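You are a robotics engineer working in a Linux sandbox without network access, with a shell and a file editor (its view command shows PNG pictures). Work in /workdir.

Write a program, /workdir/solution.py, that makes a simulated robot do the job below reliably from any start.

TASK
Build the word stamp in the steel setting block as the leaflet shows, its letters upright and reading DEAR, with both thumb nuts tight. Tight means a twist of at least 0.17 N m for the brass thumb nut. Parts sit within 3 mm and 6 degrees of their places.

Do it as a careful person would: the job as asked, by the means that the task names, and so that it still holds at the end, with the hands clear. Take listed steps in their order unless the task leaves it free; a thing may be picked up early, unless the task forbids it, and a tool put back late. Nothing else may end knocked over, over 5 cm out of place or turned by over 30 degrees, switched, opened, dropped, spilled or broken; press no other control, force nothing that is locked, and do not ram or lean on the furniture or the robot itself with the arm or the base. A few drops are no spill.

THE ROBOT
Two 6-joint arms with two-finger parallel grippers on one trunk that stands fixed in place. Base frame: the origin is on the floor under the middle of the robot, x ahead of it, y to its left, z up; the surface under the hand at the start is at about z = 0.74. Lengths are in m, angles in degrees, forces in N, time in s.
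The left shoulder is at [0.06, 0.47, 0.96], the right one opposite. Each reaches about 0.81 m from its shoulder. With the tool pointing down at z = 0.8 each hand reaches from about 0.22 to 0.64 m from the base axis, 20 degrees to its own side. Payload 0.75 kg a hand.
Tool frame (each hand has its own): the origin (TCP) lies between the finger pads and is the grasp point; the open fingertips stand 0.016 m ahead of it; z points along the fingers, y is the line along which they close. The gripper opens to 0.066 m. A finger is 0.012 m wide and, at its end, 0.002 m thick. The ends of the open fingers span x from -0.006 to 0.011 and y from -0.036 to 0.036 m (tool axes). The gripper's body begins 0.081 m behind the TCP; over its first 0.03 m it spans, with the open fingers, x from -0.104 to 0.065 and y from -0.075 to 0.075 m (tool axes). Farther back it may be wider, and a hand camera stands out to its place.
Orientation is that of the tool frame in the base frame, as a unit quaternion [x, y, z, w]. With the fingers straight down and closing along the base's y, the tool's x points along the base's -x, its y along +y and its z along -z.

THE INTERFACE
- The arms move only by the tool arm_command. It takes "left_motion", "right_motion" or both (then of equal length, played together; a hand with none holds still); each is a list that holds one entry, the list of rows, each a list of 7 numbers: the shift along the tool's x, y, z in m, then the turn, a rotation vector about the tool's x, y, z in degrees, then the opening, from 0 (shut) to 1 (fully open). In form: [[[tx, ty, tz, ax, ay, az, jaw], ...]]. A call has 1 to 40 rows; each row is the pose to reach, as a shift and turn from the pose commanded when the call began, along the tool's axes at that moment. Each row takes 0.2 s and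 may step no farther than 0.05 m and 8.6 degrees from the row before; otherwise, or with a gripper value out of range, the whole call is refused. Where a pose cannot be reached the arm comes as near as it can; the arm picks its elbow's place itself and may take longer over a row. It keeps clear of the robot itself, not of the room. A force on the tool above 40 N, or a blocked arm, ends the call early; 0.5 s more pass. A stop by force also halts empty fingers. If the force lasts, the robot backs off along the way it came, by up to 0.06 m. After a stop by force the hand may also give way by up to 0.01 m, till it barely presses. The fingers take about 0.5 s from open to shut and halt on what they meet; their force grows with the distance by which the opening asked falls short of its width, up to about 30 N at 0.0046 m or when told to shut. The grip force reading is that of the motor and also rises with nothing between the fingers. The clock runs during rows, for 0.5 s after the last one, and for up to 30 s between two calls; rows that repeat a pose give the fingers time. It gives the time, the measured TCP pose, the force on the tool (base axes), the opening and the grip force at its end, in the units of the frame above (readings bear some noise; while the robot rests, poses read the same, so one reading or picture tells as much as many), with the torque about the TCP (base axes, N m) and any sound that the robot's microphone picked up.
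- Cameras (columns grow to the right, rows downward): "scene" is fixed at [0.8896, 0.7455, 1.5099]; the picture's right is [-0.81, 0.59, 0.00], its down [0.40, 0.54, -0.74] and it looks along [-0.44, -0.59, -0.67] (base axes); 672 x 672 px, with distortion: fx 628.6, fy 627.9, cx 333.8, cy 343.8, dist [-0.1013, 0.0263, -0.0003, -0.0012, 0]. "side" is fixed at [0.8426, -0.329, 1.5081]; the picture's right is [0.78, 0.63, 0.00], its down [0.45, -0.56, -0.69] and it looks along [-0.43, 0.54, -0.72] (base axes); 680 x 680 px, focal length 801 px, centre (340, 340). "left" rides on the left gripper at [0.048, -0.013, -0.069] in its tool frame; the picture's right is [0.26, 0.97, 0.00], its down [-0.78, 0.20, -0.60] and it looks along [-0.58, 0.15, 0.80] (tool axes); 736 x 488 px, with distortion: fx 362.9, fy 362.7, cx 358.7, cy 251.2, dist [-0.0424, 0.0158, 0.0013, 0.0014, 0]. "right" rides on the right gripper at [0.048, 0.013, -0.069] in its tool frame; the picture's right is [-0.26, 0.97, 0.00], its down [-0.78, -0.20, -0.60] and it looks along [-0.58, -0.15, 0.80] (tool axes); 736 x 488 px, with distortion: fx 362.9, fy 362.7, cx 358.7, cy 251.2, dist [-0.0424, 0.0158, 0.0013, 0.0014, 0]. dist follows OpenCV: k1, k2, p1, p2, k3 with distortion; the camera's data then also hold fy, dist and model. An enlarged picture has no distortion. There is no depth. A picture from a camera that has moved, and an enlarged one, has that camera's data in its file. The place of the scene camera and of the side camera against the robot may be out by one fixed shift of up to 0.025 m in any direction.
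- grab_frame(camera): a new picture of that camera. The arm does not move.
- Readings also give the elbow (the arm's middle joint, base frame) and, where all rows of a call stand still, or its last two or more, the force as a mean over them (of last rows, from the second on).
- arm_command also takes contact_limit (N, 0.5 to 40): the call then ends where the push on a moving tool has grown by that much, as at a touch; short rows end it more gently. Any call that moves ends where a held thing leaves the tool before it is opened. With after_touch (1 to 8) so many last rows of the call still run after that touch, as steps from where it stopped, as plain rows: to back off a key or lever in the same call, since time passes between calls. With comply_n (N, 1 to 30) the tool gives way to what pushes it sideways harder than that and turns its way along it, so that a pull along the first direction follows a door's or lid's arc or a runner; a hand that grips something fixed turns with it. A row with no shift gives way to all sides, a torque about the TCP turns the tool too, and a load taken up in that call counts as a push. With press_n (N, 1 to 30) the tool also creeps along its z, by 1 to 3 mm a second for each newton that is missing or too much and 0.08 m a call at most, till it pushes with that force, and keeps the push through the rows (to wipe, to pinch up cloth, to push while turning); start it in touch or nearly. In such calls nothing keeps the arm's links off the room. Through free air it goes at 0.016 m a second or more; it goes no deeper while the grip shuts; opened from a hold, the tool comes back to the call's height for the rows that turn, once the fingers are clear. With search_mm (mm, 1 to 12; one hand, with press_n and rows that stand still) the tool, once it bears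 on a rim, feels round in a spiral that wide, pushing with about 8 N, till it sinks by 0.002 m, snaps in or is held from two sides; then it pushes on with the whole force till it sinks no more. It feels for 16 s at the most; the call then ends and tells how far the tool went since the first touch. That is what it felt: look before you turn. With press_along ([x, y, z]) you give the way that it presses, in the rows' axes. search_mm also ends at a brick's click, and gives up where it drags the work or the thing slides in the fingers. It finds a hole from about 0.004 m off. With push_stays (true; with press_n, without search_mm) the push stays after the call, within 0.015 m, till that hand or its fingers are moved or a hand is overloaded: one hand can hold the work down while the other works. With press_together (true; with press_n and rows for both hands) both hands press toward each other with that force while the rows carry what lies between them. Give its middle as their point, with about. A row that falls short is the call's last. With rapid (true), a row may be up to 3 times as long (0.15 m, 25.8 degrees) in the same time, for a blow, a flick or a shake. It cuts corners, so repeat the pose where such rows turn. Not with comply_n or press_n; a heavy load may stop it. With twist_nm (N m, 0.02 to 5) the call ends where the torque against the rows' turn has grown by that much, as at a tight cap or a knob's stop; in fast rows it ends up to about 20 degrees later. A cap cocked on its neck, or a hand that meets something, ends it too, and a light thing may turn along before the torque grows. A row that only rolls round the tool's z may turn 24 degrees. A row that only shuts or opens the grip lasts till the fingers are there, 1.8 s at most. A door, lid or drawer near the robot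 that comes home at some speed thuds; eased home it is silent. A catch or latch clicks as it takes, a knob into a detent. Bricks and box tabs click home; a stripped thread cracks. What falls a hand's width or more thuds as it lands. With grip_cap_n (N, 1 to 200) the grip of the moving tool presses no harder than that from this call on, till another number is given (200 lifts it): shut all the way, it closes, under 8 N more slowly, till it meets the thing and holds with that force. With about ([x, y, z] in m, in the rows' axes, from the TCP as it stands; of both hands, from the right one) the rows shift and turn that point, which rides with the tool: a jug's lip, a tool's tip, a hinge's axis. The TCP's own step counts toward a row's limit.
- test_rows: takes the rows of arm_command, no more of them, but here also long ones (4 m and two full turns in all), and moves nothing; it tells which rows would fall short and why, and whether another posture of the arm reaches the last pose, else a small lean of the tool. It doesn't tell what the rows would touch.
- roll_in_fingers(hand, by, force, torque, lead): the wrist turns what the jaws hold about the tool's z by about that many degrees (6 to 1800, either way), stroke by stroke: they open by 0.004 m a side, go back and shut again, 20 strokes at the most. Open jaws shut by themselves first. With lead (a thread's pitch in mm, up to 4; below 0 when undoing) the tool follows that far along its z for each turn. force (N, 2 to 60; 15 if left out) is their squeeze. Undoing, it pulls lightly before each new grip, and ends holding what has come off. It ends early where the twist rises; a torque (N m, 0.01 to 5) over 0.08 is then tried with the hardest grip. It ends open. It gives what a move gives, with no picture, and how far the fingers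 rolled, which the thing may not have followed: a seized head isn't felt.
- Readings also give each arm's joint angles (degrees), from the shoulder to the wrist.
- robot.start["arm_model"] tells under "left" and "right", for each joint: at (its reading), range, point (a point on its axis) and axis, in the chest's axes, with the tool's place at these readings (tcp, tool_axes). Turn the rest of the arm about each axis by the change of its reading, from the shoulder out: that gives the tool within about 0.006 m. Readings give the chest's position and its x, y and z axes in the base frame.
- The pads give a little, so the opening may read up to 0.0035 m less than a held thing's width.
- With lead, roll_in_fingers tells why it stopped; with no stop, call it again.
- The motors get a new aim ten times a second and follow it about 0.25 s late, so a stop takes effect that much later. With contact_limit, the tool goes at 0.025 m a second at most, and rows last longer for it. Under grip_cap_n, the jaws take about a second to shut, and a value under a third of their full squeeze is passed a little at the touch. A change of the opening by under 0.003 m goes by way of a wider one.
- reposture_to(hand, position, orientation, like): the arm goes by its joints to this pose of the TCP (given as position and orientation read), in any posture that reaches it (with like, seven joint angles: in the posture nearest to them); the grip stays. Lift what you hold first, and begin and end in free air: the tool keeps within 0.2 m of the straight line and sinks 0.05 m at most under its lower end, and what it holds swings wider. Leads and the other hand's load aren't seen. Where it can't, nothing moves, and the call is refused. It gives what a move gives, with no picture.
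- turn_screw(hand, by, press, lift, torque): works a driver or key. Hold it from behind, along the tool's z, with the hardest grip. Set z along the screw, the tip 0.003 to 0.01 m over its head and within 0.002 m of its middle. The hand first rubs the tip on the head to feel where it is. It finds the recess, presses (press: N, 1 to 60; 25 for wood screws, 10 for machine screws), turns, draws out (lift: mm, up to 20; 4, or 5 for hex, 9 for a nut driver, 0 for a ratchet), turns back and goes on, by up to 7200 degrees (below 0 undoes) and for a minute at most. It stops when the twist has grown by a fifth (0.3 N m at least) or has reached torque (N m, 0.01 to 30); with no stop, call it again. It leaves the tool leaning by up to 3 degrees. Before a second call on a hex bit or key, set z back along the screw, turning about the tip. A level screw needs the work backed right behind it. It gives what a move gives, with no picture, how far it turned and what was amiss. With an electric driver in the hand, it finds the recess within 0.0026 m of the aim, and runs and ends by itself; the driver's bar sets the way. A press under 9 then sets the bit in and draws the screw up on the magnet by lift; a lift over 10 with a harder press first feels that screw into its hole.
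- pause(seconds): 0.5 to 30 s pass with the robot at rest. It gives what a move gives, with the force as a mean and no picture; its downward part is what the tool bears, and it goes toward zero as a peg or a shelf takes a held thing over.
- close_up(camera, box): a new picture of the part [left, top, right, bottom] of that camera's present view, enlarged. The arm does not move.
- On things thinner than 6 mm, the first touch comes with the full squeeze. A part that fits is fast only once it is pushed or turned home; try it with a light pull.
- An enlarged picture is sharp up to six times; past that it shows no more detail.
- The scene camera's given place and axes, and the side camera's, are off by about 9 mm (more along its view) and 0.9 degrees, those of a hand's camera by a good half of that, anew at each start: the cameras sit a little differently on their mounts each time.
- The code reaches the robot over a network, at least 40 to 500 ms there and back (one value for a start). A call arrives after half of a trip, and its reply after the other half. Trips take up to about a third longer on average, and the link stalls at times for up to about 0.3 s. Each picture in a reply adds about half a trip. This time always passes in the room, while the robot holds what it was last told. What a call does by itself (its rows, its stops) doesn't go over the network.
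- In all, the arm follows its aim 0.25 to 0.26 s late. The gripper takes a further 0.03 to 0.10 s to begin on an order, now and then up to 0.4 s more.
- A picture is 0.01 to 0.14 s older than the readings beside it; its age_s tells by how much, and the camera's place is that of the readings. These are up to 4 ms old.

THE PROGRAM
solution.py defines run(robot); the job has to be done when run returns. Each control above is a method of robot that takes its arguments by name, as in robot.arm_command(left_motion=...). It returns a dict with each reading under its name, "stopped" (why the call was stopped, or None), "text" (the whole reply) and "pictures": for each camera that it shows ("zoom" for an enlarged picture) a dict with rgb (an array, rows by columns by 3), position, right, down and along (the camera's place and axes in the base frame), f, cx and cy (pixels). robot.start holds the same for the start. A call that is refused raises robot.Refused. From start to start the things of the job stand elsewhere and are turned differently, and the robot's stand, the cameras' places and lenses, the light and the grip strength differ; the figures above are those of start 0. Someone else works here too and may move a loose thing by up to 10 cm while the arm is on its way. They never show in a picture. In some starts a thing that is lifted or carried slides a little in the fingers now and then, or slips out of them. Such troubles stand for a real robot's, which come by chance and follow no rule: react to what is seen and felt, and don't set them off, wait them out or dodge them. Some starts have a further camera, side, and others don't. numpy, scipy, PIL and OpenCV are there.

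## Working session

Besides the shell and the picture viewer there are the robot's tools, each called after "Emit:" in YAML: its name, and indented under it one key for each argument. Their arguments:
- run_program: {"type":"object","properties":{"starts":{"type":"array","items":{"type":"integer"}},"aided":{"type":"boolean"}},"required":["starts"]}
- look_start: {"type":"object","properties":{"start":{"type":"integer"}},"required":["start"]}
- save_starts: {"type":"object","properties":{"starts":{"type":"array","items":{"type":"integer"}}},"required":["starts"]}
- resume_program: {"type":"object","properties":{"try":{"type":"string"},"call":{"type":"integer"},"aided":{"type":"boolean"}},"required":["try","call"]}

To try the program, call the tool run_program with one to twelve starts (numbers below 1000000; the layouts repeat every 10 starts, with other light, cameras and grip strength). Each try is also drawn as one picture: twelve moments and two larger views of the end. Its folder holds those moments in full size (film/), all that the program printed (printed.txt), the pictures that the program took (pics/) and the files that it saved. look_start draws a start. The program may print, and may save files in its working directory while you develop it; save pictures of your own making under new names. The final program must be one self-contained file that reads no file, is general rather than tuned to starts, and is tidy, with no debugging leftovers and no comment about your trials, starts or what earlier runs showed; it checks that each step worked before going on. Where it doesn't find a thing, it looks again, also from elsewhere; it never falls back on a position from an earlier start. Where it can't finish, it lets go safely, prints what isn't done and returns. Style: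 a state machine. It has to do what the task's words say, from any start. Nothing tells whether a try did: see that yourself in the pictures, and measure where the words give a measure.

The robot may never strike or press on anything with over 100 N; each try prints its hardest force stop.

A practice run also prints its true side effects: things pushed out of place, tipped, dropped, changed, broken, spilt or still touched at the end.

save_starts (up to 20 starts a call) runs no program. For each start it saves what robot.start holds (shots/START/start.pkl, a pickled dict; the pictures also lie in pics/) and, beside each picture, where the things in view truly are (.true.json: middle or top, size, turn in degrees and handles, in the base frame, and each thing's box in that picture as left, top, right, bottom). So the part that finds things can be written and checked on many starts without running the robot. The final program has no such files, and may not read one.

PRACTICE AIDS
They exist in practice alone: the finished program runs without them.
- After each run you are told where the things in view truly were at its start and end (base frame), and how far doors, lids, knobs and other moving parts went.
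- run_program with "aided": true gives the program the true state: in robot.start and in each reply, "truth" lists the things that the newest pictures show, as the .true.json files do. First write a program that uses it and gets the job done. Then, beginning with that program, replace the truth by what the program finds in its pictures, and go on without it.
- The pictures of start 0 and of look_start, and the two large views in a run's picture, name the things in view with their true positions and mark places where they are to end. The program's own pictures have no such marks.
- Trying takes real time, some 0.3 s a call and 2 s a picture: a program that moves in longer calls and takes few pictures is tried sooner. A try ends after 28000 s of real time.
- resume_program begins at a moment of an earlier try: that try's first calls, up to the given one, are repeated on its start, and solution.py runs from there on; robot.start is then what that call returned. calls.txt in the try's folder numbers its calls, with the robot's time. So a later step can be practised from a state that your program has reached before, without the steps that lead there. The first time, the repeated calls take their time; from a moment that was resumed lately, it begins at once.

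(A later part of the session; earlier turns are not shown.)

```bash
cd /workdir && cat src/c_kin.py src/d_parts.py src/e_belief.py
```

```text
# ---------------------------------------------------------------- kinematics

SIDES = {'left': 1, 'right': -1}
UPPER_ARM, FOREARM, HAND = (0.05967, 0.3), 0.3, 0.1997
STRETCH = np.hypot(*UPPER_ARM) + FOREARM
LIMITS = np.array([(-175, 175), (-104, 70), (2, 178), (-175, 175), (-105, 126), (-175, 175)], float)


def shoulder_of(sign):
    return np.array([0.06, 0.47 * sign, 0.96])


def links(sign, q):
    """The frames of shoulder, elbow, wrist and tool at joint angles q."""
    shoulder = pose(None, shoulder_of(sign)) @ turn('z', -sign * q[0]) @ turn('y', q[1])
    elbow = shoulder @ shift(UPPER_ARM[0], 0, UPPER_ARM[1]) @ turn('y', q[2] - 90)
    wrist = elbow @ shift(FOREARM) @ turn('x', -sign * q[3]) @ turn('y', q[4])
    return shoulder, elbow, wrist, wrist @ shift(HAND) @ turn('x', -sign * q[5]) @ turn('y', 90)


def tool_at(sign, q):
    return links(sign, q)[3]


def joints_for(sign, tool):
    """The joint angles for a tool pose with the elbow up; a wrist out of reach is drawn in."""
    to_wrist = tool[:3, 3] - HAND * tool[:3, 2] - shoulder_of(sign)
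    upper, bend = np.hypot(*UPPER_ARM), np.arctan2(*UPPER_ARM)
    far = min(np.linalg.norm(to_wrist), STRETCH)
    at_shoulder = np.arccos(np.clip((upper ** 2 + far ** 2 - FOREARM ** 2) / (2 * upper * far), -1, 1))
    at_elbow = np.arccos(np.clip((far ** 2 - upper ** 2 - FOREARM ** 2) / (2 * upper * FOREARM), -1, 1))
    q = np.degrees([-sign * np.arctan2(to_wrist[1], to_wrist[0]),
                    np.arctan2(np.hypot(*to_wrist[:2]), to_wrist[2]) - at_shoulder - bend, at_elbow + bend])
    m = inv(turn('z', -sign * q[0]) @ turn('y', q[1] + q[2] - 90)) @ tool @ turn('y', -90)
    return np.r_[q, np.degrees([-sign * np.arctan2(m[1, 0], -m[2, 0]), np.arccos(np.clip(m[0, 0], -1, 1)),
                                -sign * np.arctan2(m[0, 1], m[0, 2])])]


def jacobian(sign, q):
    """The tool's shift (m) and turn (rad), in base axes, for one radian of each joint."""
    shoulder, elbow, wrist, tool = links(sign, q)
    axes = np.array([-sign * UP, shoulder[:3, 1], elbow[:3, 1],
                     -sign * elbow[:3, 0], wrist[:3, 1], -sign * wrist[:3, 0]])
    points = np.array([f[:3, 3] for f in (shoulder, shoulder, elbow, elbow, wrist, wrist)])
    return np.vstack([np.cross(axes, tool[:3, 3] - points).T, axes.T])


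def hanging(at, yaw):
    """The tool pointing down at this place; at yaw 0 its camera looks along the base's x."""
    return pose(None, at) @ turn('z', yaw) @ turn('y', 180)


# ---------------------------------------------------------------- the parts (mm)

WORD = 'DEAR'
PITCH, STUD_X = 21.5, 54.0
POCKET_FLOOR, FRAME_TOP, STUD_TIP = 10.0, 13.9, 50.0
LETTER_NECK, LETTER_TOP, PLATE_TOP, NUT_TOP = 17.0, 31.0, 9.7, 14.0
LETTER_SEAT = FRAME_TOP - LETTER_NECK
PLATE_SEAT = LETTER_SEAT + LETTER_TOP
NUT_SEAT = PLATE_SEAT + PLATE_TOP
NUT_WIDTH, THREAD_PITCH, THREAD_LENGTH = 25.0, 1.0, 6.0
FINGERTIP = 16.0
FOOT_BAR = [(-6.7, -10.1), (6.7, -10.1), (6.7, -8.55), (-6.7, -8.55)]
GLYPHS = {
    'D': [[(-5.3, 7.8), (-5.3, -5.2), (0.8, -5.2), (2.6, -4.8), (4.2, -3.9), (5.9, -1.7), (6.4, 0.6), (6.2, 3.4),
           (5.0, 5.7), (3.8, 6.8), (1.9, 7.5), (-0.6, 7.8)],
          [(-2.6, 5.8), (-0.1, 5.8), (2.3, 5.0), (3.4, 3.7), (3.8, 1.3), (3.4, -1.0), (1.5, -2.9), (-0.7, -3.2),
           (-2.6, -3.2)]],
    'E': [[(-4.9, 7.8), (-4.9, -5.2), (5.9, -5.2), (5.9, -3.2), (-2.2, -3.2), (-2.2, 0.4), (4.9, 0.4), (4.9, 2.4),
           (-2.2, 2.4), (-2.2, 5.8), (5.5, 5.8), (5.5, 7.8)]],
    'A': [[(-1.5, 7.7), (-6.3, -5.3), (-3.6, -5.3), (-2.4, -2.0), (2.6, -2.0), (3.8, -5.3), (6.5, -5.3), (1.7, 7.7)],
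          [(0.1, 5.7), (2.0, 0.0), (-1.8, 0.0)]],
    'R': [[(-5.7, 7.7), (-5.7, -5.3), (-3.0, -5.3), (-3.0, -0.4), (0.3, -0.4), (3.4, -5.3), (6.3, -5.3), (2.9, 0.1),
           (4.9, 1.3), (5.7, 2.7), (5.7, 4.6), (5.0, 6.2), (4.0, 7.0), (2.0, 7.7)],
          [(-3.0, 5.6), (1.9, 5.5), (2.9, 4.5), (2.9, 2.9), (1.7, 1.8), (-3.0, 1.8)]],
}


class Look:
    """How to find one sort of part.

    face: the height of its top face; spots: points on that face; paint(colours, which): whether the
    colours at those spots that show suit it; period: the turn after which it looks the same; grain
    (mm) and yaw_step: how finely to scan; faintest: the least answer of a scan that is followed up.
    """

    def __init__(self, shape, face, spots, paint, period, grain, yaw_step, faintest):
        self.yaws, self.surest = np.arange(0, period, yaw_step), 0.5
        self.shape, self.face, self.paint = shape, face, paint
        self.spots = np.array([(x, y, face) for x, y in spots]) * MM
        self.period, self.grain, self.yaw_step, self.faintest = period, grain, yaw_step, faintest
        self.corners = np.vstack([solid.points for solid in shape.solids])
        self.size = np.ptp(self.corners[:, :2], axis=0).max()


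def grey(colours, _):
    return np.median(np.ptp(colours, axis=1) / (colours.max(axis=1) + 25)) < 0.3


def red(colours, _):
    r, g, b = colours.T + 5
    return np.mean((r > 1.3 * g) & (g - b < 0.15 * (r - b))) > 0.6


def brass(colours, _):
    r, g, b = colours.T + 5
    inked = np.mean(g < 0.6 * np.percentile(g, 75)) > 0.1 and np.median(b / g) > 0.7
    return not inked and np.mean((g - b > 0.55 * (r - b)) & (g < 1.12 * r) & (b < 0.92 * g)) > 0.6


def wall(axis, length, top, bevel, *faces):
    """A wall along axis between two faces (place, inward), whose inward faces are bevelled at the top."""
    section = [(at - inward * back, z) for at, inward in faces for back, z in ((0, 0), (0, top - 1.3), (bevel, top))]
    return hull([(end, across, z) if axis == 'x' else (across, end, z)
                 for across, z in section for end in (-length / 2, length / 2)])


def block_look():
    lines = (rectangle(160, 62, 16) + rectangle(160, 62, 2.7) + uprights(160, 62, 2.7, 16) + rectangle(133.8, 41.4, 16)
             + rectangle(130.8, 38.8, POCKET_FLOOR) + rectangle(86, 22.8, POCKET_FLOOR))
    solids = [box(-80, 80, -31, 31, 0, POCKET_FLOOR)]
    for end in (-1, 1):
        solids += [wall('x', 160, 16, 1.3, (31 * end, 0), (19.4 * end, -end)),
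                   wall('y', 62, 16, 1.5, (80 * end, 0), (65.4 * end, -end))]
    spots = itertools.product(range(-70, 71, 14), (-26, 26))
    return Look(Shape(lines, solids=solids), 16, spots, grey, 180, 2.5, 3, 0.13)


def frame_look():
    lines = rectangle(130, 38, FRAME_TOP) + rectangle(130, 38, 0) + uprights(130, 38, 0, FRAME_TOP)
    for slot in range(4):
        lines += rectangle(16.9, 18.7, FRAME_TOP - 1.3, (slot - 1.5) * PITCH)
    studs = (-STUD_X, STUD_X)
    solids = [wall('y', 38, FRAME_TOP, 0.9, (x - 2.3, -1), (x + 2.3, 1)) for x in (-PITCH, 0, PITCH)]
    for end in (-1, 1):
        solids += [wall('x', 130, FRAME_TOP, 0.9, (19 * end, 0), (9.35 * end, -end)),
                   wall('y', 38, FRAME_TOP, 0.9, (65 * end, 0), (40.7 * end, -end)),
                   drum(STUD_X * end, (0, 3), (45, 3), (STUD_TIP, 1.2))]
    shape = Shape(lines, rods=[(x, 3, 16, 44) for x in studs], solids=solids)
    return Look(shape, FRAME_TOP, itertools.product(range(-60, 61, 12), (-15, 15)), grey, 180, 2.0, 3, 0.13)


def letter_look(letter):
    lines = (rectangle(19.6, 24, LETTER_TOP) + rectangle(20, 24, LETTER_NECK) + uprights(20, 24, LETTER_NECK, 30)
             + rectangle(16, 17.8, 2.3) + uprights(16, 17.8, 2.3, LETTER_NECK))
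    strokes = GLYPHS[letter] + [FOOT_BAR]
    for stroke in strokes:
        lines += outline(stroke, LETTER_TOP)
    spots = list(itertools.product(np.arange(-8, 8.1, 1), np.arange(-10.3, 10, 1)))
    inked = np.array([sum(cv2.pointPolygonTest(np.float32(s), p, False) > 0 for s in strokes) % 2 for p in spots])

    def printed(colours, which):
        light = colours.mean(axis=1)
        return light.std() > 8 and inked[which].std() > 0 and np.corrcoef(light, inked[which])[0, 1] < -0.72

    solids = [box(-10, 10, -12, 12, LETTER_NECK, LETTER_TOP), box(-8, 8, -8.9, 8.9, 0, LETTER_NECK)]
    return Look(Shape(lines, solids=solids), LETTER_TOP, spots, printed, 360, 1.0, 12, 0.15)


def handle_look():
    lines = rectangle(130, 28, PLATE_TOP) + rectangle(130, 28, 0) + uprights(130, 28, 0, PLATE_TOP)
    knob = drum(0, *[(43.8 + 13.2 * np.sin(a), 13.2 * np.cos(a)) for a in np.radians([-70, -35, 0, 35, 70])])
    shape = Shape(lines, rings=[(x, PLATE_TOP, 3.3) for x in (-STUD_X, STUD_X)], balls=[(43.8, 13.2)],
                  solids=[box(-65, 65, -14, 14, 0, PLATE_TOP), drum(0, (0, 10), (35, 8)), knob])
    return Look(shape, PLATE_TOP, itertools.product(range(-60, 61, 12), (-10, 10)), red, 180, 2.0, 3, 0.13)


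def nut_look():
    shape = Shape(rings=[(0, NUT_TOP, 11.95), (0, NUT_TOP, 3.35), (0, 4, 12.4)], rods=[(0, 12.5, 5, 13)],
                  solids=[drum(0, (4, 12.3), (NUT_TOP, 12.0))])
    spots = [(r * np.cos(a), r * np.sin(a)) for r in (6, 9.5) for a in np.radians(np.arange(0, 360, 30))]
    return Look(shape, NUT_TOP, spots, brass, 1, 1.0, 1, 0.2)


def leaflet_look():
    ends = (-200, 200)
    lines = rectangle(400, 194, 4) + [((x, -97, 4), (x, 54.6, 265)) for x in ends]
    board = hull([(x, y + back, z) for x in ends for y, z in ((-97, 4), (54.6, 265)) for back in (0, 2)])
    props = hull([(x, y, z) for x in (-135, 135) for y, z in ((-94, 4), (85, 4), (25, 205))])
    spots = itertools.product((-190, -175, -160, 160, 175, 190), range(-80, 90, 20))
    look = Look(Shape(lines, solids=[board, props, box(-200, 200, -97, 97, 0, 4)]), 4, spots, grey, 360, 4, 3, 0.05)
    look.yaws, look.surest = np.arange(-120, -59, 3), 0.75
    return look


def fingers_shape(opening):
    """The two fingers in the tool frame at this opening (m)."""
    lines, solids = [], []
    for sign in (-1, 1):
        def at(x, y, z):
            return x, sign * (opening / MM / 2 - 0.15 + y), z

        front, outer, back = at(9, 0, 16), at(9, 1.7, 16), at(-0.9, 0, 16)
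        lines += [(front, outer), (front, back), (outer, at(17.5, 18.1, -24)), (back, at(-14.5, 3.7, -24))]
        waist = [at(x, y, -34) for x in (19.6, -18) for y in (4.6, 22.3)]
        root = [at(x, y, z) for x in (29, -27) for y in (6, 27) for z in (-47, -62)]
        solids += [hull([front, outer, back, at(-0.9, 1.7, 16)] + waist), hull(waist + root)]
    return Shape(lines, solids=solids)


class Hold:
    """A way to grip a part: the fingertips reach deep mm past the point at, with this turn and lean.

    That point lies aside mm along the tool's x, where the pads are. Only a final hold will do for
    putting the part into its seat.
    """

    def __init__(self, at, deep, yaw, lean, width, cost=0.0, final=True, aside=1.2):
        self.tool = (shift(*np.multiply(at, MM)) @ turn('z', yaw) @ turn('y', 180 + lean)
                     @ shift(-aside * MM, 0, (deep - FINGERTIP) * MM))
        self.width, self.cost, self.final = width * MM, cost, final


class Part:
    """A thing of the job.

    mouth: how far (mm) over its seat it first meets what it goes into; play: how loosely it sits there.
    """

    def __init__(self, name, look, holds=(), mouth=0.0, play=None):
        self.name, self.look, self.holds, self.mouth, self.play = name, look, holds, mouth * MM, play
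        self.bulk, self.berth = look.shape.solids, 0.0
        self.skin = Solid(look.corners).skin(8 * MM) if holds else None

    def __repr__(self):
        return self.name


def make_parts():
    """The block, the frame, the handle, the letters in their order, the two nuts and the leaflet."""
    leans = (0, -10, 10, -20, 20, -30, 30, -40, 40)
    block = Part('setting block', block_look())
    frame = Part('frame', frame_look(),
                 [Hold((x, 0, 10), 2.5, yaw, lean, 38, abs(x) / 25)
                  for x in (0, -20, 20) for yaw in (0, 180) for lean in leans],
                 16 - POCKET_FLOOR, spread((0.25, 0.25, 0.1), (0.1, 0.05, 0.2)))
    handle = Part('handle', handle_look(),
                  [Hold((x, 0, 6), 3.5, yaw, lean, 28) for x, yaw in ((-18, 0), (18, 180)) for lean in leans],
                  STUD_TIP - PLATE_SEAT, spread((0.2, 0.2, 0.15), (0.15, 0.1, 0.2)))
    letter_holds = [Hold((0, 0, 24), 4.5, yaw, lean, 20 if yaw % 180 else 24, final=not yaw % 180, aside=3.2)
                    for yaw in (0, 90, 180, 270) for lean in leans + (-35, 35, -45, 45)]
    letters = [Part('letter ' + letter, letter_look(letter), letter_holds, FRAME_TOP - LETTER_SEAT,
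                    spread((0.3, 0.3, 0.15), (0.5, 0.5, 1.5))) for letter in WORD]
    # The first lean brings the wrist's middle over the stud, so that screwing moves the wrist's joints alone.
    nut, nut_holds = nut_look(), [Hold((0, 0, 10), 5.3, yaw, lean, NUT_WIDTH, final=abs(lean) < 2, aside=4.0)
                                  for yaw in range(0, 360, 30) for lean in (-1.07, -12, 12, -22, 22, -32, 32, -40, 40)]
    nuts = [Part(name + ' nut', nut, nut_holds, STUD_TIP - NUT_SEAT, spread((0.15, 0.15, 0.4), 0.5))
            for name in ('first', 'second')]
    leaflet = Part('leaflet', leaflet_look())
    leaflet.bulk = [hull([(x, y, z) for x in (-200, 200) for y, z in ((-99, 0), (97, 0), (97, 4), (55, 266))])]
    leaflet.berth = 4 * MM
    return [block, frame, handle] + letters + nuts + [leaflet]


# ---------------------------------------------------------------- what is known

TABLE_Z = 0.74
TABLE = 'table'
JOINT_DOUBT = np.array([0.7, 0.6, 0.6, 3.0, 3.0, 4.5])
STAND_DOUBT = spread((5, 5, 3), (0.35, 0.35, 0))
MOUNT_DOUBT, WANDER = spread(5, 0.45), spread(0.5, 0.12)
ON_TABLE, PERCHED = spread((40, 40, 0.1), (0.1, 0.1, 20)), spread((40, 40, 6), (12, 12, 20))


class Belief:
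    """A Kalman filter over the arms' stands and joint offsets, the hand cameras' mounts and the parts' poses.

    Each arm also has a small pose error, its wander, that fades as the arm moves on. A part rests on
    the table, on another part or in a hand (named by its side), and its pose is kept relative to that.
    """

    def __init__(self, parts):
        keys = list(itertools.product(SIDES, ('stand', 'joints', 'mount', 'wander'))) + [TABLE] + list(parts)
        self.slot = {key: slice(6 * i, 6 * i + 6) for i, key in enumerate(keys)}
        self.x = np.zeros(6 * len(keys))
        self.cov = np.zeros((len(self.x), len(self.x)))
        self.support, self.base, self.joints = {}, {}, {}
        self.reset(TABLE, spread((0, 0, 2), 0))
        for side in SIDES:
            self.reset((side, 'stand'), STAND_DOUBT)
            self.reset((side, 'joints'), np.diag(np.radians(JOINT_DOUBT) ** 2))
            self.reset((side, 'wander'), WANDER)

    def copy(self):
        twin = copy.copy(self)
        for name in ('x', 'cov', 'support', 'base', 'joints'):
            setattr(twin, name, getattr(self, name).copy())
        return twin

    def reset(self, key, cov):
        slot = self.slot[key]
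        self.x[slot] = self.cov[slot] = self.cov[:, slot] = 0
        self.cov[slot, slot] = cov

    def loosen(self, key, cov):
        self.cov[self.slot[key], self.slot[key]] += cov

    def seat(self, part, support, place, cov):
        """From now on the part rests on support, at place in its frame."""
        self.support[part], self.base[part] = support, place
        self.reset(part, cov)

    def forget(self, part):
        self.support.pop(part, None)

    def knows(self, part):
        return part == TABLE or part in SIDES or (part in self.support and self.knows(self.support[part]))

    def stack(self, part):
        """The part and all that it rests on, from the table up."""
        return self.stack(self.support[part]) + [part] if part in self.support else []

    def nudge(self, part, place, cov):
        """The part has been moved to this pose in the base frame, give or take cov."""
        self.base[part] = inv(self.place(self.support[part])) @ place @ inv(pose_of(self.x[self.slot[part]]))
        self.loosen(part, cov)

    def arm_at(self, side, q):
        """Takes note of an arm's joint readings."""
        if side in self.joints:
            way = step_of(inv(tool_at(SIDES[side], self.joints[side])) @ tool_at(SIDES[side], q))
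            kept = np.exp(-(np.linalg.norm(way[:3]) + 0.1 * np.linalg.norm(way[3:])) / 0.15)
            slot = self.slot[side, 'wander']
            self.x[slot] *= kept
            self.cov[slot] *= kept
            self.cov[:, slot] *= kept
            self.cov[slot, slot] += WANDER * (1 - kept ** 2)
        self.joints[side] = q

    def stand(self, side):
        shoulder = shift(*shoulder_of(SIDES[side]))
        return shoulder @ pose_of(self.x[self.slot[side, 'stand']]) @ inv(shoulder)

    def tool(self, side, q):
        """Where the tool truly is at joint readings q."""
        tool = self.stand(side) @ tool_at(SIDES[side], q + np.degrees(self.x[self.slot[side, 'joints']]))
        wander = self.x[self.slot[side, 'wander']]
        return pose(rotation(wander[3:]) @ tool[:3, :3], tool[:3, 3] + wander[:3])

    def readings_for(self, side, tool):
        """The joint readings at which the tool truly has this pose."""
        wander = self.x[self.slot[side, 'wander']]
        plain = inv(self.stand(side)) @ pose(rotation(-wander[3:]) @ tool[:3, :3], tool[:3, 3] - wander[:3])
        return joints_for(SIDES[side], plain) - np.degrees(self.x[self.slot[side, 'joints']])

    def locate(self, key):
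        """The pose in the base frame of a hand, a camera, the table or a part, and its rates by the state."""
        if key in SIDES:
            place = self.tool(key, self.joints[key])
            rates, carry = np.zeros((6, len(self.x))), adjoint(shift(*place[:3, 3]))
            true_q = self.joints[key] + np.degrees(self.x[self.slot[key, 'joints']])
            rates[:, self.slot[key, 'stand']] = adjoint(shift(*shoulder_of(SIDES[key])))
            rates[:, self.slot[key, 'joints']] = carry @ jacobian(SIDES[key], true_q)
            rates[:, self.slot[key, 'wander']] = carry
            return place, rates
        if key == TABLE:
            under, rates = shift(z=TABLE_Z), np.zeros((6, len(self.x)))
        else:
            under, rates = self.locate(self.support[key])
            under = under @ self.base[key]
        step = self.x[self.slot[key]]
        rates[:, self.slot[key]] = adjoint(under @ shift(*step[:3]))
        return under @ pose_of(step), rates

    def place(self, key):
        return self.locate(key)[0]

    def between(self, a, b):
        """The pose of b in the frame of a, and the rates of its small moves in its own frame."""
        (first, first_rates), (second, second_rates) = self.locate(a), self.locate(b)
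        return inv(first) @ second, adjoint(inv(second)) @ (second_rates - first_rates)

    def expect(self, a, b):
        place, rates = self.between(a, b)
        return place, rates @ self.cov @ rates.T

    def learn(self, camera, key, sight, size):
        """Takes in a sight of a thing of this size; tells how surprising it was (chi squared)."""
        eye = inv(sight.place)[:3, 3]
        floor = spread(0.1, np.degrees(0.2 * MM / size))
        floor[:3, :3] += np.outer(eye, eye) * (0.12 * MM / size) ** 2
        soften = np.linalg.inv(np.eye(6) + sight.info @ floor)
        info, pull = soften @ sight.info, soften @ sight.pull
        prior = self.x.copy()
        for _ in range(4):
            place, rates = self.between(camera, key)
            off = step_of(inv(sight.place) @ place) + rates @ (prior - self.x)
            cov = rates @ self.cov @ rates.T
            share = np.linalg.inv(np.eye(6) + info @ cov)
            ask = share @ (pull - info @ off)
            self.x = prior + self.cov @ rates.T @ ask
        gain = self.cov @ rates.T
        self.cov = self.cov - gain @ share @ info @ gain.T
        self.cov = (self.cov + self.cov.T) / 2
        return ask @ (cov + np.linalg.inv(info + np.eye(6))) @ ask
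```

```bash
cd /workdir && cat src/f_eyes.py src/g_arm.py
```

```text
# ---------------------------------------------------------------- looking

ZONE = (0.22, 0.6), (-0.3, 0.42)
CELL = 2 * MM


def around(at, radius):
    return (at[0] - radius, at[0] + radius), (at[1] - radius, at[1] + radius)


class Eyes:
    """Reads the hand cameras' pictures into the belief."""

    def __init__(self, parts):
        self.parts = parts
        self.belief = Belief(parts)
        self.picture = self.side = self.camera = self.fingers = None
        xs, ys = np.meshgrid(*(np.arange(low, high, CELL) for low, high in ZONE))
        self.cells = np.dstack([xs, ys, np.full(xs.shape, TABLE_Z)])
        self.bare = np.zeros(self.cells.shape[:2], bool)

    def show(self, side, picture, q, opening):
        """Makes this picture, taken at joint readings q, the one that is looked at."""
        self.picture, self.side, self.camera = picture, side, (side, 'mount')
        self.fingers = fingers_shape(opening)
        self.belief.arm_at(side, q)
        if self.camera not in self.belief.support:
            self.belief.seat(self.camera, side, inv(tool_at(SIDES[side], q)) @ picture.given, MOUNT_DOUBT)

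    def screens(self, belief, but=()):
        """What may hide edges in the picture: the fingers and the known parts."""
        back = inv(belief.place(self.camera))
        bodies = [(self.fingers.solids, back @ belief.place(self.side), 0.8 * MM)]
        return bodies + [(part.look.shape.solids, back @ belief.place(part), 0.5 * MM)
                         for part in self.parts if part not in but and belief.knows(part)]

    def riders(self, part):
        """The part and all that rests on it."""
        return [part] + [other for other in self.parts if part in self.belief.stack(other)[:-1]]

    def gauge_fingers(self):
        """Finds the empty fingers in the picture, which tells how the camera sits on the hand."""
        place, cov = self.belief.expect(self.camera, self.side)
        cov = cov + spread(0.3, 0.1)
        sight = Sight(self.picture, self.fingers, place, cov, hunt(self.picture, self.fingers, place, cov, []), [])
        if sight.score < 0.5:
            return False
        self.belief.learn(self.camera, self.side, sight, 0.05)
        return True

    def sight(self, belief, part, slack, pinned=False, least=0.3):
        """The part as seen near where the belief has it, give or take slack; None if it isn't there."""
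        place, cov = belief.expect(self.camera, part)
        cov = cov + slack + spread(0.2, 0.2)
        cloud = cov
        if pinned:
            ray = unit(inv(place)[:3, 3])
            pin = np.diag([0, 0, 0, 0, 0, np.radians(part.look.yaw_step) ** -2])
            pin[:3, :3] = (np.eye(3) - np.outer(ray, ray)) / (1.2 * part.look.grain * MM) ** 2
            cloud = np.linalg.inv(np.linalg.inv(cov) + pin)
        shape, others = part.look.shape, self.screens(belief, [part])
        sight = Sight(self.picture, shape, place, cov, hunt(self.picture, shape, place, cloud, others), others)
        if not pinned:
            unmoved = Sight(self.picture, shape, place, cov, place, others)
            if unmoved.score + unmoved.weakest / 2 + 0.1 > sight.score + sight.weakest / 2:
                sight = unmoved
        if sight.score < part.look.surest or self.share(belief, part, sight.place) < least:
            return None
        if belief.support[part] in SIDES:
            return sight
        # A long part that has moved lengthwise still shows its long edges in their places, but no others.
        moved = np.abs(step_of(inv(place) @ sight.place))
        still = not pinned and moved[:2].max() < 1.5 * MM and np.degrees(moved[5]) < 1.5
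        if sight.weakest < (0.45 if still else 0.62) * sight.score:
            return None
        plain = not pinned and (sight.score > 0.8 or not (slack.any() or belief.support[part] == TABLE))
        return sight if plain or self.painted(part.look, sight.place, others) else None

    def share(self, belief, part, place):
        """How much of a part shows at this pose in the picture, leaving aside what it carries."""
        edges = Edges(self.picture, part.look.shape, place, self.screens(belief, self.riders(part)), 1)
        return edges.count / max(edges.possible, 1)

    def painted(self, look, place, others):
        spots = apply(place, look.spots)
        pixels = self.picture.pixels(spots)
        which = self.picture.inside(pixels) & unhidden(spots, others + [(look.shape.solids, place, -0.3 * MM)])
        return which.mean() > 0.15 and look.paint(self.picture.sample(pixels[which][None])[0], which)

    def agrees(self, part, sight):
        """Takes in a sight if it suits the belief; tells whether it did."""
        trial = self.belief.copy()
        suits = trial.learn(self.camera, part, sight, part.look.size) < 20
        if suits:
            self.belief = trial
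        return suits

    def confirm(self, part, least=0.3):
        """Whether the part shows where it is believed to be, which sharpens the belief."""
        sight = self.sight(self.belief, part, spread(0, 0), least=least)
        return bool(sight) and self.agrees(part, sight)

    def track(self, part, slack, least=0.3):
        """Updates a part that may have moved by about slack; tells whether it was seen."""
        sight = self.sight(self.belief, part, slack, least=least)
        if not sight or self.agrees(part, sight):
            return bool(sight)
        if sight.weakest < 0.6 and self.belief.support[part] == TABLE:
            return False
        self.belief.loosen(part, slack)
        self.belief.learn(self.camera, part, sight, part.look.size)
        return True

    def in_view(self, part):
        """Whether most of the part would show in the picture, were it where it is believed to be."""
        return self.share(self.belief, part, self.belief.between(self.camera, part)[0]) > 0.6

    def doubt(self, part, side, tool):
        """How roughly (m) one picture from this tool pose would place a part that stands level."""
        back = inv(tool @ self.belief.between(side, (side, 'mount'))[0])
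        bodies = [(self.fingers.solids, back @ tool, 2 * MM)]
        for other in self.parts:
            if other is not part and self.belief.knows(other):
                held = self.belief.support[other] == side
                place = tool @ self.belief.between(side, other)[0] if held else self.belief.place(other)
                bodies.append((other.look.shape.solids, back @ place, 2 * MM))
        place = back @ self.belief.place(part)
        edges = Edges(self.picture, part.look.shape, place, bodies, 1)
        if edges.count < 8:
            return np.inf
        rates = edges.rates(place)[0][:, [0, 1, 5]] / (1, 1, 0.06)
        hidden = max(0.0, 0.25 - edges.count / edges.possible)
        return np.sqrt(np.trace(np.linalg.inv(rates.T @ rates + np.eye(3)))) + 0.01 * hidden

    def find(self, part, bounds, tries=3, height=0.0, prior=ON_TABLE):
        """Seeks a part at this height over the table, within bounds (x and y ranges); tells whether it was seen."""
        camera, table = self.belief.place(self.camera), self.belief.place(TABLE)
        others, found = self.screens(self.belief, self.riders(part)), []
        for guess in scan(self.picture, part.look, inv(camera) @ table @ shift(z=height), bounds, others, tries):
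            trial = self.belief.copy()
            trial.seat(part, TABLE, inv(table) @ camera @ self.same_way(part, guess), prior)
            sight = not self.taken(trial, part) and self.sight(trial, part, spread(0, 0), pinned=True)
            if sight and sight.score > 0.62 and sight.weakest > 0.75 * (len(self.riders(part)) > 1):
                found.append((sight.weakest * self.share(trial, part, sight.place) ** 0.3, trial, sight))
        if not found:
            return False
        _, trial, sight = max(found, key=lambda each: each[0])
        if not (self.belief.support.get(part) == TABLE and self.agrees(part, sight)):
            trial.learn(self.camera, part, sight, part.look.size)
            self.belief = trial
        return True

    def find_at(self, part, support, place, prior):
        """Seeks a part near this place on a support; tells whether it was seen."""
        trial = self.belief.copy()
        trial.seat(part, support, place, prior)
        sight = self.sight(trial, part, spread(0, 0), least=0.5)
        if sight and sight.score > 0.7 and self.painted(part.look, sight.place, self.screens(trial, [part])):
            trial.learn(self.camera, part, sight, part.look.size)
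            self.belief = trial
        return self.belief is trial

    def taken(self, trial, part):
        """Whether another part is known to stand where the trial has this one."""
        core = apply(trial.place(part), (0, 0, 7 * MM))
        return any(solid.distance(apply(inv(trial.place(other)), core)) < 4 * MM
                   for other in self.parts if other not in self.riders(part) and trial.knows(other)
                   for solid in other.bulk)

    def same_way(self, part, place):
        """Of the poses in the picture at which a part looks as at place, the one nearest to its believed turn."""
        if not self.belief.knows(part):
            return place
        turned = yaw_of(inv(place) @ self.belief.between(self.camera, part)[0])
        return place @ turn('z', turned - wrap(turned, part.look.period))

    def map_table(self):
        """Notes which of the table's cells in view are bare: of even colour, or taken only by the job's parts."""
        points = apply(inv(self.belief.place(self.camera)), self.cells)
        pixels, ranges = self.picture.pixels(points), np.linalg.norm(points, axis=2)
        seen = self.picture.inside(pixels, 6) & (points[..., 2] > 0.5 * ranges)
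        fingers, *parts = [(solids, place, 5 * MM) for solids, place, _ in self.screens(self.belief, self.parts[-1:])]
        seen[seen] = unhidden(points[seen], [fingers])
        if seen.any():
            blur = 0.6 * CELL * self.picture.f[0] / np.median(ranges[seen])
            flat = self.picture.sample(pixels, cv2.GaussianBlur(self.picture.rgb, (0, 0), blur))
            light, dark = cv2.dilate(flat, None), cv2.erode(flat, None)
            even = (light - dark).max(axis=2) < 0.18 * (25 + light.max(axis=2))
            self.bare[seen] = even[seen] | ~unhidden(points[seen], parts)

    def at_cells(self, grid, points):
        """The values of a grid over the table's cells under these points."""
        columns, rows = np.rint((points[:, :2] - self.cells[0, 0, :2]) / CELL).astype(int).T
        return grid[rows.clip(0, len(grid) - 1), columns.clip(0, grid.shape[1] - 1)]


# ---------------------------------------------------------------- moving

PLAY = np.array([0.12, 0.72, 0.33, 0.09, 0.1, 0.22])
FULL_OPENING = 0.066


class Trouble(Exception):
    """A step didn't work as it should."""


def held_up(sign, q):
    """The aim at which the joints, were they free of friction, would sag to q."""
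    reach = np.linalg.norm((links(sign, q)[2][:3, 3] - shoulder_of(sign))[:2])
    return q - (0, 1.8 * reach, 0.45, 0, 0, 0)


def line(sign, start, end, step=0.02):
    """Joint angles along the straight way from start to end, with the wrist kept within its range."""
    a, b = tool_at(sign, start)[:3, 3], tool_at(sign, end)[:3, 3]
    count = int(max(np.linalg.norm(b - a) / step, np.abs(end - start).max() / (step * 400))) + 1
    shares = np.arange(1, count) / count
    return [joints_for(sign, pose(tool_at(sign, start + s * (end - start))[:3, :3], a + s * (b - a)))
            for s in shares] + [end]


class Arm:
    """One arm, led joint by joint so that its sag and the play of its friction are made up for."""

    def __init__(self, robot, side):
        self.robot, self.side, self.sign = robot, side, SIDES[side]
        self.jaw = FULL_OPENING
        self.read(robot.start)
        self.lost_aim()

    def read(self, reply):
        side = self.side
        self.reply = reply
        self.tool = pose(Rotation.from_quat(reply[side + '_orientation']).as_matrix(), reply[side + '_position'])
        self.q = joints_for(self.sign, self.tool)
        self.opening = reply[side + '_gripper_width']
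        self.push = reply.get(side + '_mean force', reply[side + '_ft_force'])[2]
        self.torque = -np.dot(reply[side + '_wrist_torque'], self.tool[:3, 2])

    def call(self, control, **arguments):
        try:
            self.read(getattr(self.robot, control)(**arguments))
        except self.robot.Refused as refusal:
            raise Trouble(f'{control} was refused: {refusal}')
        return self.reply

    def rows(self, steps, **options):
        """Plays rows given as poses from the present aim; tells why they were stopped, if they were."""
        jaw = float(np.clip(self.jaw / FULL_OPENING, 0, 1))
        rows = [[*step[:3].tolist(), *np.degrees(step[3:]).tolist(), jaw] for step in steps]
        stopped = self.call('arm_command', **{self.side + '_motion': [rows]}, **options)['stopped']
        if stopped:
            self.lost_aim()
        return stopped

    def anchor(self, q):
        """Goes to joint angles q through free air, after which the aim is known exactly."""
        aim = held_up(self.sign, q)
        tool = tool_at(self.sign, aim)
        self.call('reposture_to', hand=self.side, position=tool[:3, 3].tolist(),
                  orientation=Rotation.from_matrix(tool[:3, :3]).as_quat().tolist(),
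                  like=np.insert(q, 2, 0.0).tolist())
        self.aim, self.bias, self.way = aim, np.zeros(6), np.sign(q - self.q)

    def lost_aim(self):
        """After the robot has moved its aim by itself, the arm has sagged as far under it as friction lets it."""
        self.way = np.array([0.0, 1.0, 1.0, 0.0, 0.0, 0.0])
        self.aim, self.bias = held_up(self.sign, self.q) + self.way * PLAY, np.zeros(6)

    def visit(self, aims, **options):
        """Plays one row for each of these nearby aims; tells why it was stopped, if it was."""
        back = inv(tool_at(self.sign, self.aim))
        before, stopped = self.q, self.rows([step_of(back @ tool_at(self.sign, aim)) for aim in aims], **options)
        if not stopped:
            self.aim = aims[-1]
            self.way = np.where(np.abs(self.q - before) > 0.15, np.sign(self.q - before), self.way)
        return stopped

    def trim(self, change):
        """Turns the wrist's three joints a little. They stick in small moves, so they are shaken loose first."""
        wanted, aim = self.q[3:] + change, self.aim.copy()
        moved = np.abs(change) > (0.07, 0.07, 0.25)
        aim[3:] = np.where(moved, wanted, self.q[3:]) + self.bias[3:]
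        shaken = aim - np.r_[0, 0, 0, 1.0 * moved]
        stopped = self.visit([shaken, shaken, aim, aim])
        self.bias[3:] += 0.5 * moved * np.clip(wanted - self.q[3:], -0.5, 0.5)
        return stopped

    def sink(self, drop, straight):
        """Lowers the aim by the shoulder alone, or straight down with the wrist's help."""
        rates, change = jacobian(self.sign, self.q), np.zeros(6)
        joints, axes = ([1, 3, 4], [0, 1, 2]) if straight else ([1], [2])
        change[joints] = np.degrees(np.linalg.solve(rates[axes][:, joints], -drop * UP[axes]))
        return self.visit([self.aim + change * share for share in (0.5, 1, 1, 1)])

    def seek(self, down):
        """Presses along down (tool axes) and feels round for the hole that the held part is to sink into."""
        self.rows([np.zeros(6)] * 5, press_n=6, search_mm=3, press_along=down.tolist())
        self.lost_aim()

    def haul(self, path):
        """Leads the arm slowly along a path against a load, whose drag must not count toward the bias."""
        bias = self.bias.copy()
        stopped = self.follow(path, pace=0.12)
        self.bias = bias
        return stopped

    def relax(self):
        """Takes the aim back to where the arm is, so that it no longer pulls or presses."""
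        return self.visit(list(np.linspace(self.aim, held_up(self.sign, self.q) + self.bias, 4)[1:]))

    def roll(self, path, free, **options):
        """Plays a path that mainly turns the last joint; a free hand shows how far its aim is out.

        That shakes all joints but the shoulder loose, so elbow and wrist make up for where it sticks.
        """
        rates, fix = jacobian(self.sign, self.q)[:3], np.zeros(6)
        fix[2:5] = np.linalg.solve(rates[:, 2:5], rates[:, 1] * np.clip(path[0][1] - self.q[1], -PLAY[1], PLAY[1]))
        stopped = self.visit([held_up(self.sign, q) + self.bias + fix for q in path[:1] + path + path[-1:]], **options)
        if free and not stopped:
            miss = path[-1] + fix - self.q
            miss[1] -= np.clip(miss[1], -PLAY[1], PLAY[1])
            self.bias[:5] += 0.5 * np.clip(miss[:5], -1, 1)
        return stopped

    def follow(self, *legs, pace=1.0):
        """Leads the arm along paths of joint readings, halting between them; tells why it was stopped, if it was."""
        aims, turning_point = [self.aim], self.q.copy()
        led = np.zeros(6, bool)
        for leg in legs:
            marks = aims[-1:]
            for q in leg:
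                moved = np.abs(q - turning_point) > 0.03
                self.way = np.where(moved, np.sign(q - turning_point), self.way)
                turning_point = np.where(moved, q, turning_point)
                led |= moved
                aim = held_up(self.sign, q) + self.bias + self.way * PLAY
                marks += line(self.sign, marks[-1], np.where(led, aim, self.aim), 0.04)
            aims += self.paced(marks, pace) + marks[-1:]
        aims += aims[-1:]
        while len(aims) > 1:
            back = inv(tool_at(self.sign, aims[0]))
            steps = [step_of(back @ tool_at(self.sign, aim)) for aim in aims[1:41]]
            count = next((i for i, step in enumerate(steps) if np.linalg.norm(step[3:]) > 2.8), len(steps))
            stopped = self.rows(steps[:count])
            if stopped:
                return stopped
            aims = aims[count:]
            self.aim = aims[0]
        short = step_of(inv(self.tool) @ tool_at(self.sign, legs[-1][-1]))
        if np.linalg.norm(short[:3]) > 0.03 or np.degrees(np.linalg.norm(short[3:])) > 10:
            self.lost_aim()
            return 'it fell short'
        self.bias += 0.4 * led * np.clip(legs[-1][-1] - self.q, -1, 1)
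        return None

    def paced(self, aims, pace):
        """The aims as rows of an even pace that starts and ends gently."""
        tools = [tool_at(self.sign, aim) for aim in aims]
        steps = [step_of(inv(a) @ b) for a, b in zip(tools, tools[1:])]
        costs = [max(np.linalg.norm(s[:3]) / 0.035, np.degrees(np.linalg.norm(s[3:])) / 7.5) + 1e-6 for s in steps]
        marks = np.r_[0, np.cumsum(costs)] / pace
        times = np.linspace(0, 1, int(1.3 * marks[-1] + 1.5 * np.sqrt(marks[-1])) + 2)[1:]
        along = marks[-1] * (0.5 * times + 0.5 * times ** 2 * (3 - 2 * times))
        return list(np.array([np.interp(along, marks, joint) for joint in np.array(aims).T]).T)

    def grip(self, opening):
        self.jaw = min(opening, FULL_OPENING)
        self.rows([np.zeros(6)] * 3)

    def picture(self):
        return Picture(self.robot.grab_frame(camera=self.side)['pictures'][self.side])
```

```bash
cd /workdir && cat src/h_plan.py
```

```text
# ---------------------------------------------------------------- planning

REACH, STUD_REACH, EASY_REACH, STEADY_REACH = 0.6, 0.594, 0.585, 0.57
CLUTTER_Z = TABLE_Z + 0.04
FAR_X, FAR_Z = 0.585, 0.935
TRUNK_X, TRUNK_Z = 0.185, 0.85
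PICK_GAP, LEAVE_GAP, STROKE_GAP = 6 * MM, 3 * MM, 4 * MM
RELAY_COST = 1.5
LONGEST_DRAW = 0.04
FINGERS = np.vstack([solid.skin(spacing * MM) for solid, spacing in zip(fingers_shape(MM).solids, (5, 9, 5, 9))])
BULK = np.vstack([solid.skin(16 * MM) for solid in (
    box(-34, 28, -75, 75, -111, -81), box(-27, 29, -55, 55, -81, -62), box(-115, -34, -28, 28, -150, -90),
    box(28, 72, -40, 40, -111, -58), drum(0, (-240, 40), (-111, 40)))])


def at_trunk(points):
    return np.any((points[:, 0] < TRUNK_X) & (points[:, 2] < TRUNK_Z))


class Move:
    """One piece of handling: a part, the hand and its hold, and the place on a support where it is to go."""

    def __init__(self, part, side, hold, support, place):
        self.part, self.side, self.hold, self.support, self.place = part, side, hold, support, place


class Room:
    """Tells where a hand may be, among the known things other than the ones left out."""

    def __init__(self, belief, parts, but=()):
        self.belief, self.bodies = belief, []
        for part in parts:
            if part not in but and belief.knows(part):
                back = inv(belief.place(part))
                self.bodies += [(solid, back, part.berth) for solid in part.bulk]

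    def gap(self, points):
        """How far the points keep from the things; more than 0.03 m counts as far."""
        least, middle = 1.0, points.mean(axis=0)
        radius = np.linalg.norm(points - middle, axis=1).max() + 0.03
        for solid, back, berth in self.bodies:
            if solid.distance(apply(back, middle)) < radius:
                local = apply(back, points)
                near = np.all((local > solid.low - 0.03) & (local < solid.high + 0.03), axis=1)
                if near.any():
                    least = min(least, solid.distance(local[near]).min() - berth)
        return least

    def stretch(self, side, tool):
        """How far the wrist is from the shoulder at this tool pose."""
        return np.linalg.norm(apply(tool, (0, 0, -HAND)) - apply(self.belief.stand(side), shoulder_of(SIDES[side])))

    def arm_cost(self, side, tool):
        """How awkward this tool pose is for the arm and the body of the hand; inf where it can't be."""
        far, bulk = self.stretch(side, tool), apply(tool, BULK)
        lowest = bulk[:, 2].min()
        if far > REACH or lowest < TABLE_Z + 0.015 or at_trunk(bulk):
            return np.inf
        q = self.belief.readings_for(side, tool)
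        if np.any(q < LIMITS[:, 0] + 6) or np.any(q > LIMITS[:, 1] - 6) or q[4] < 15:
            return np.inf
        _, elbow, wrist, _ = links(SIDES[side], q)
        gap = min(self.gap(bulk), self.gap(np.linspace(elbow[:3, 3], wrist[:3, 3], 12) - 0.04 * UP))
        if gap < 4 * MM:
            return np.inf
        beyond = max(0.0, bulk[bulk[:, 2] < FAR_Z, 0].max(initial=0) - FAR_X)
        return (100 * max(0.0, far - EASY_REACH) + 80 * max(0.0, 0.016 - gap) + (150 * beyond) ** 2
                + 100 * max(0.0, TABLE_Z + 0.03 - lowest) + angle_between(tool[:3, 2], -UP) ** 2 / 800)

    def finger_gap(self, tool, opening):
        points = FINGERS.copy()
        points[:, 1] += np.sign(points[:, 1]) * opening / 2
        return self.gap(apply(tool, points))

    def cost(self, side, at, hold, gap):
        """How awkward it is to have a hold on a part at this pose, with the fingers gap away from it."""
        tool = at @ hold.tool
        cost = self.arm_cost(side, tool)
        if cost == np.inf:
            return cost
        free = self.finger_gap(shift(z=2.5 * MM) @ tool, min(hold.width + 2 * gap, FULL_OPENING))
        return np.inf if free < 0 else cost + 200 * max(0.0, 3 * MM - free)

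    def passes(self, side, path, opening, load):
        """Whether the hand and its load (points in the tool frame) get along a path of joint readings."""
        for q in path:
            tool = self.belief.tool(side, q)
            bulk = apply(tool, BULK)
            if self.gap(bulk) < 4 * MM or self.finger_gap(tool, opening) < 8 * MM:
                return False
            if np.any((bulk[:, 0] > FAR_X + 0.015) & (bulk[:, 2] < FAR_Z)) or at_trunk(bulk):
                return False
            if len(load) and self.gap(apply(tool, load)) < 12 * MM:
                return False
        return True

    def sector(self, side, nut, hold):
        """The last joint's angles at which a clockwise stroke through this hold on a nut may begin and end."""
        middle, ends = self.belief.readings_for(side, nut @ hold.tool)[5], []
        for way in (SIDES[side], -SIDES[side]):
            angles = np.arange(middle, 163 * way, 10 * way)
            tools = rolled(self.belief, side, nut, hold, angles[1:])
            free = itertools.takewhile(lambda tool: self.arm_cost(side, tool) < 4, tools)
            ends.append(middle + 10 * way * len(list(free)))
        return ends


def rolled(belief, side, nut, hold, angles):
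    """The tool poses of a hold on a nut that is turned till the last joint reads these angles."""
    middle = belief.readings_for(side, nut @ hold.tool)[5]
    return [nut @ turn('z', SIDES[side] * (angle - middle)) @ hold.tool for angle in angles]


def cheapest(options):
    """Of options (cost, ...) the possible ones, the cheapest first."""
    return sorted((option for option in options if option[0] < np.inf), key=lambda option: option[0])


def cheapest_at(room, options, at, gap):
    """The cheapest of options (cost, side, hold) once the part stands at this pose."""
    best = np.inf, None, None
    for cost, side, hold in options[:40]:
        if cost < best[0]:
            best = min(best, (cost + room.cost(side, at, hold, gap), side, hold), key=lambda option: option[0])
    return best


def holds_on(room, part):
    """The ways (cost, side, hold) to take a part where it stands, the cheapest first."""
    place = room.belief.place(part)
    return cheapest((hold.cost + room.cost(side, place, hold, PICK_GAP), side, hold)
                    for side, hold in itertools.product(SIDES, part.holds))


def plan_move(room, part, picks, support, seats, spots, misses):
    """The next move that brings a part to one of its seats on support, or to a spot from where it can go on.

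    Each miss of the seat with the present hold speaks for setting the part down and taking it anew.
    """
    under = room.belief.place(support)
    ends = {(side, hold): min(((room.cost(side, under @ seat, hold, LEAVE_GAP), seat) for seat in seats),
                              key=lambda option: option[0])
            for side, hold in itertools.product(SIDES, part.holds) if hold.final}
    best, move = np.inf, None
    for cost, side, hold in picks:
        cost += 0.6 * misses + (ends[side, hold][0] if hold.final else np.inf)
        if cost < best:
            best, move = cost, Move(part, side, hold, support, ends[side, hold][1])
    lasts = cheapest((hold.cost + cost, side, hold) for (side, hold), (cost, _) in ends.items())
    if not picks or not lasts:
        return None
    for spot in spots:
        if RELAY_COST + picks[0][0] + lasts[0][0] > best - 0.05:
            break
        cost, side, hold = cheapest_at(room, picks, spot, LEAVE_GAP)
        if RELAY_COST + cost + lasts[0][0] < best:
            cost += RELAY_COST + cheapest_at(room, lasts, spot, PICK_GAP)[0]
            if cost < best:
                best, move = cost, Move(part, side, hold, TABLE, inv(room.belief.place(TABLE)) @ spot)
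    return move


def plan_screwing(room, nut, frame, seat):
    """The hand and hold that give the longest strokes on a nut that is on its stud."""
    place, options = room.belief.place(frame) @ seat, []
    for side, hold in itertools.product(SIDES, nut.holds):
        cost = room.cost(side, place, hold, PICK_GAP) if hold.final else np.inf
        if cost < 4:
            options.append((cost + 300 / (np.ptp(room.sector(side, place, hold)) + 10), side, hold))
    return next((Move(nut, side, hold, frame, seat) for _, side, hold in cheapest(options)), None)


def stud_stretch(room, block):
    """With the block at this pose, how far the nearer arm has to stretch for the farther stud."""
    top = (POCKET_FLOOR + NUT_SEAT + FINGERTIP + NUT_TOP / 2) * MM
    tools = [hanging(apply(block, (end * STUD_X * MM, 0, top)), 0) for end in (-1, 1)]
    return max(min(room.stretch(side, tool) for side in SIDES) for tool in tools)


def draws_of(eyes, room, block, side):
    """The draws (cost, way) of the block over the table that an arm can make. It is stiff only toward its shoulder."""
    place = room.belief.place(block)
    heading = unit((shoulder_of(SIDES[side]) - place[:3, 3]) * (1, 1, 0))
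    rim = apply(place, [np.add(a, share * np.subtract(b, a)) * MM
                        for a, b in rectangle(160, 62, 8) for share in np.linspace(0, 1, 20)])
    cost = 0.03
    for length in np.arange(0.012, 0.11, 0.004):
        ahead = rim + heading * (length + 4 * MM)
        if room.gap(ahead) < 3 * MM:
            return
        cost += 0.01 * np.mean(~eyes.at_cells(eyes.bare, ahead))
        yield cost + 0.5 * length, length * heading


def plan_draw(eyes, room, block, sides, drawn):
    """The hand and the way of the next draw that brings the block's studs to where the arms are steady.

    drawn is the way that the block has been drawn so far. The way is nought where no draw is worth it.
    """
    options = []
    for draws in itertools.product(*([(0.0, np.zeros(3)), *draws_of(eyes, room, block, side)] for side in sides)):
        costs, ways = zip(*draws)
        far = stud_stretch(room, shift(*sum(ways)) @ room.belief.place(block))
        cost = (sum(costs) + 5 * max(0.0, far - STEADY_REACH) + 30 * max(0.0, far - STUD_REACH)
                + 10 * max(0.0, np.linalg.norm(drawn + sum(ways)) - LONGEST_DRAW))
        longer = np.linalg.norm(ways, axis=1).argmax()
        options.append((cost, sides[longer], ways[longer]))
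    return cheapest(options)[0][1:]


def free_spots(eyes, room, part):
    """Poses on the bare table, in reach of both hands where possible, at which the part has room."""
    space = cv2.distanceTransform(np.pad(eyes.bare, 1).astype(np.uint8), cv2.DIST_L2, 5)[1:-1, 1:-1] * CELL
    length, width = np.ptp(part.look.corners[:, :2], axis=0)
    spine = np.linspace(-1, 1, 7)[:, None] * (max(length - width, 0) / 2, 0, 0)
    xs, ys = np.meshgrid(np.arange(0.28, 0.5, 0.02), np.arange(-0.12, 0.3, 0.02))
    places = sorted(zip(xs.ravel(), ys.ravel()), key=lambda at: np.hypot(at[0] - 0.33, at[1]))
    table, taken = room.belief.place(TABLE)[2, 3], []
    for x, y in places:
        if len(taken) >= 12 or any(np.hypot(x - a, y - b) < 0.03 for a, b in taken):
            continue
        for yaw in np.arange(0, max(part.look.period, 90), 30):
            spot = shift(x, y, table) @ turn('z', yaw)
            if (eyes.at_cells(space, apply(spot, spine)).min() > width / 2 + 0.012
                    and room.gap(apply(spot, np.vstack([part.look.corners, spine]))) > 0.015):
                taken += [(x, y)] * ((x, y) not in taken)
                yield spot
```

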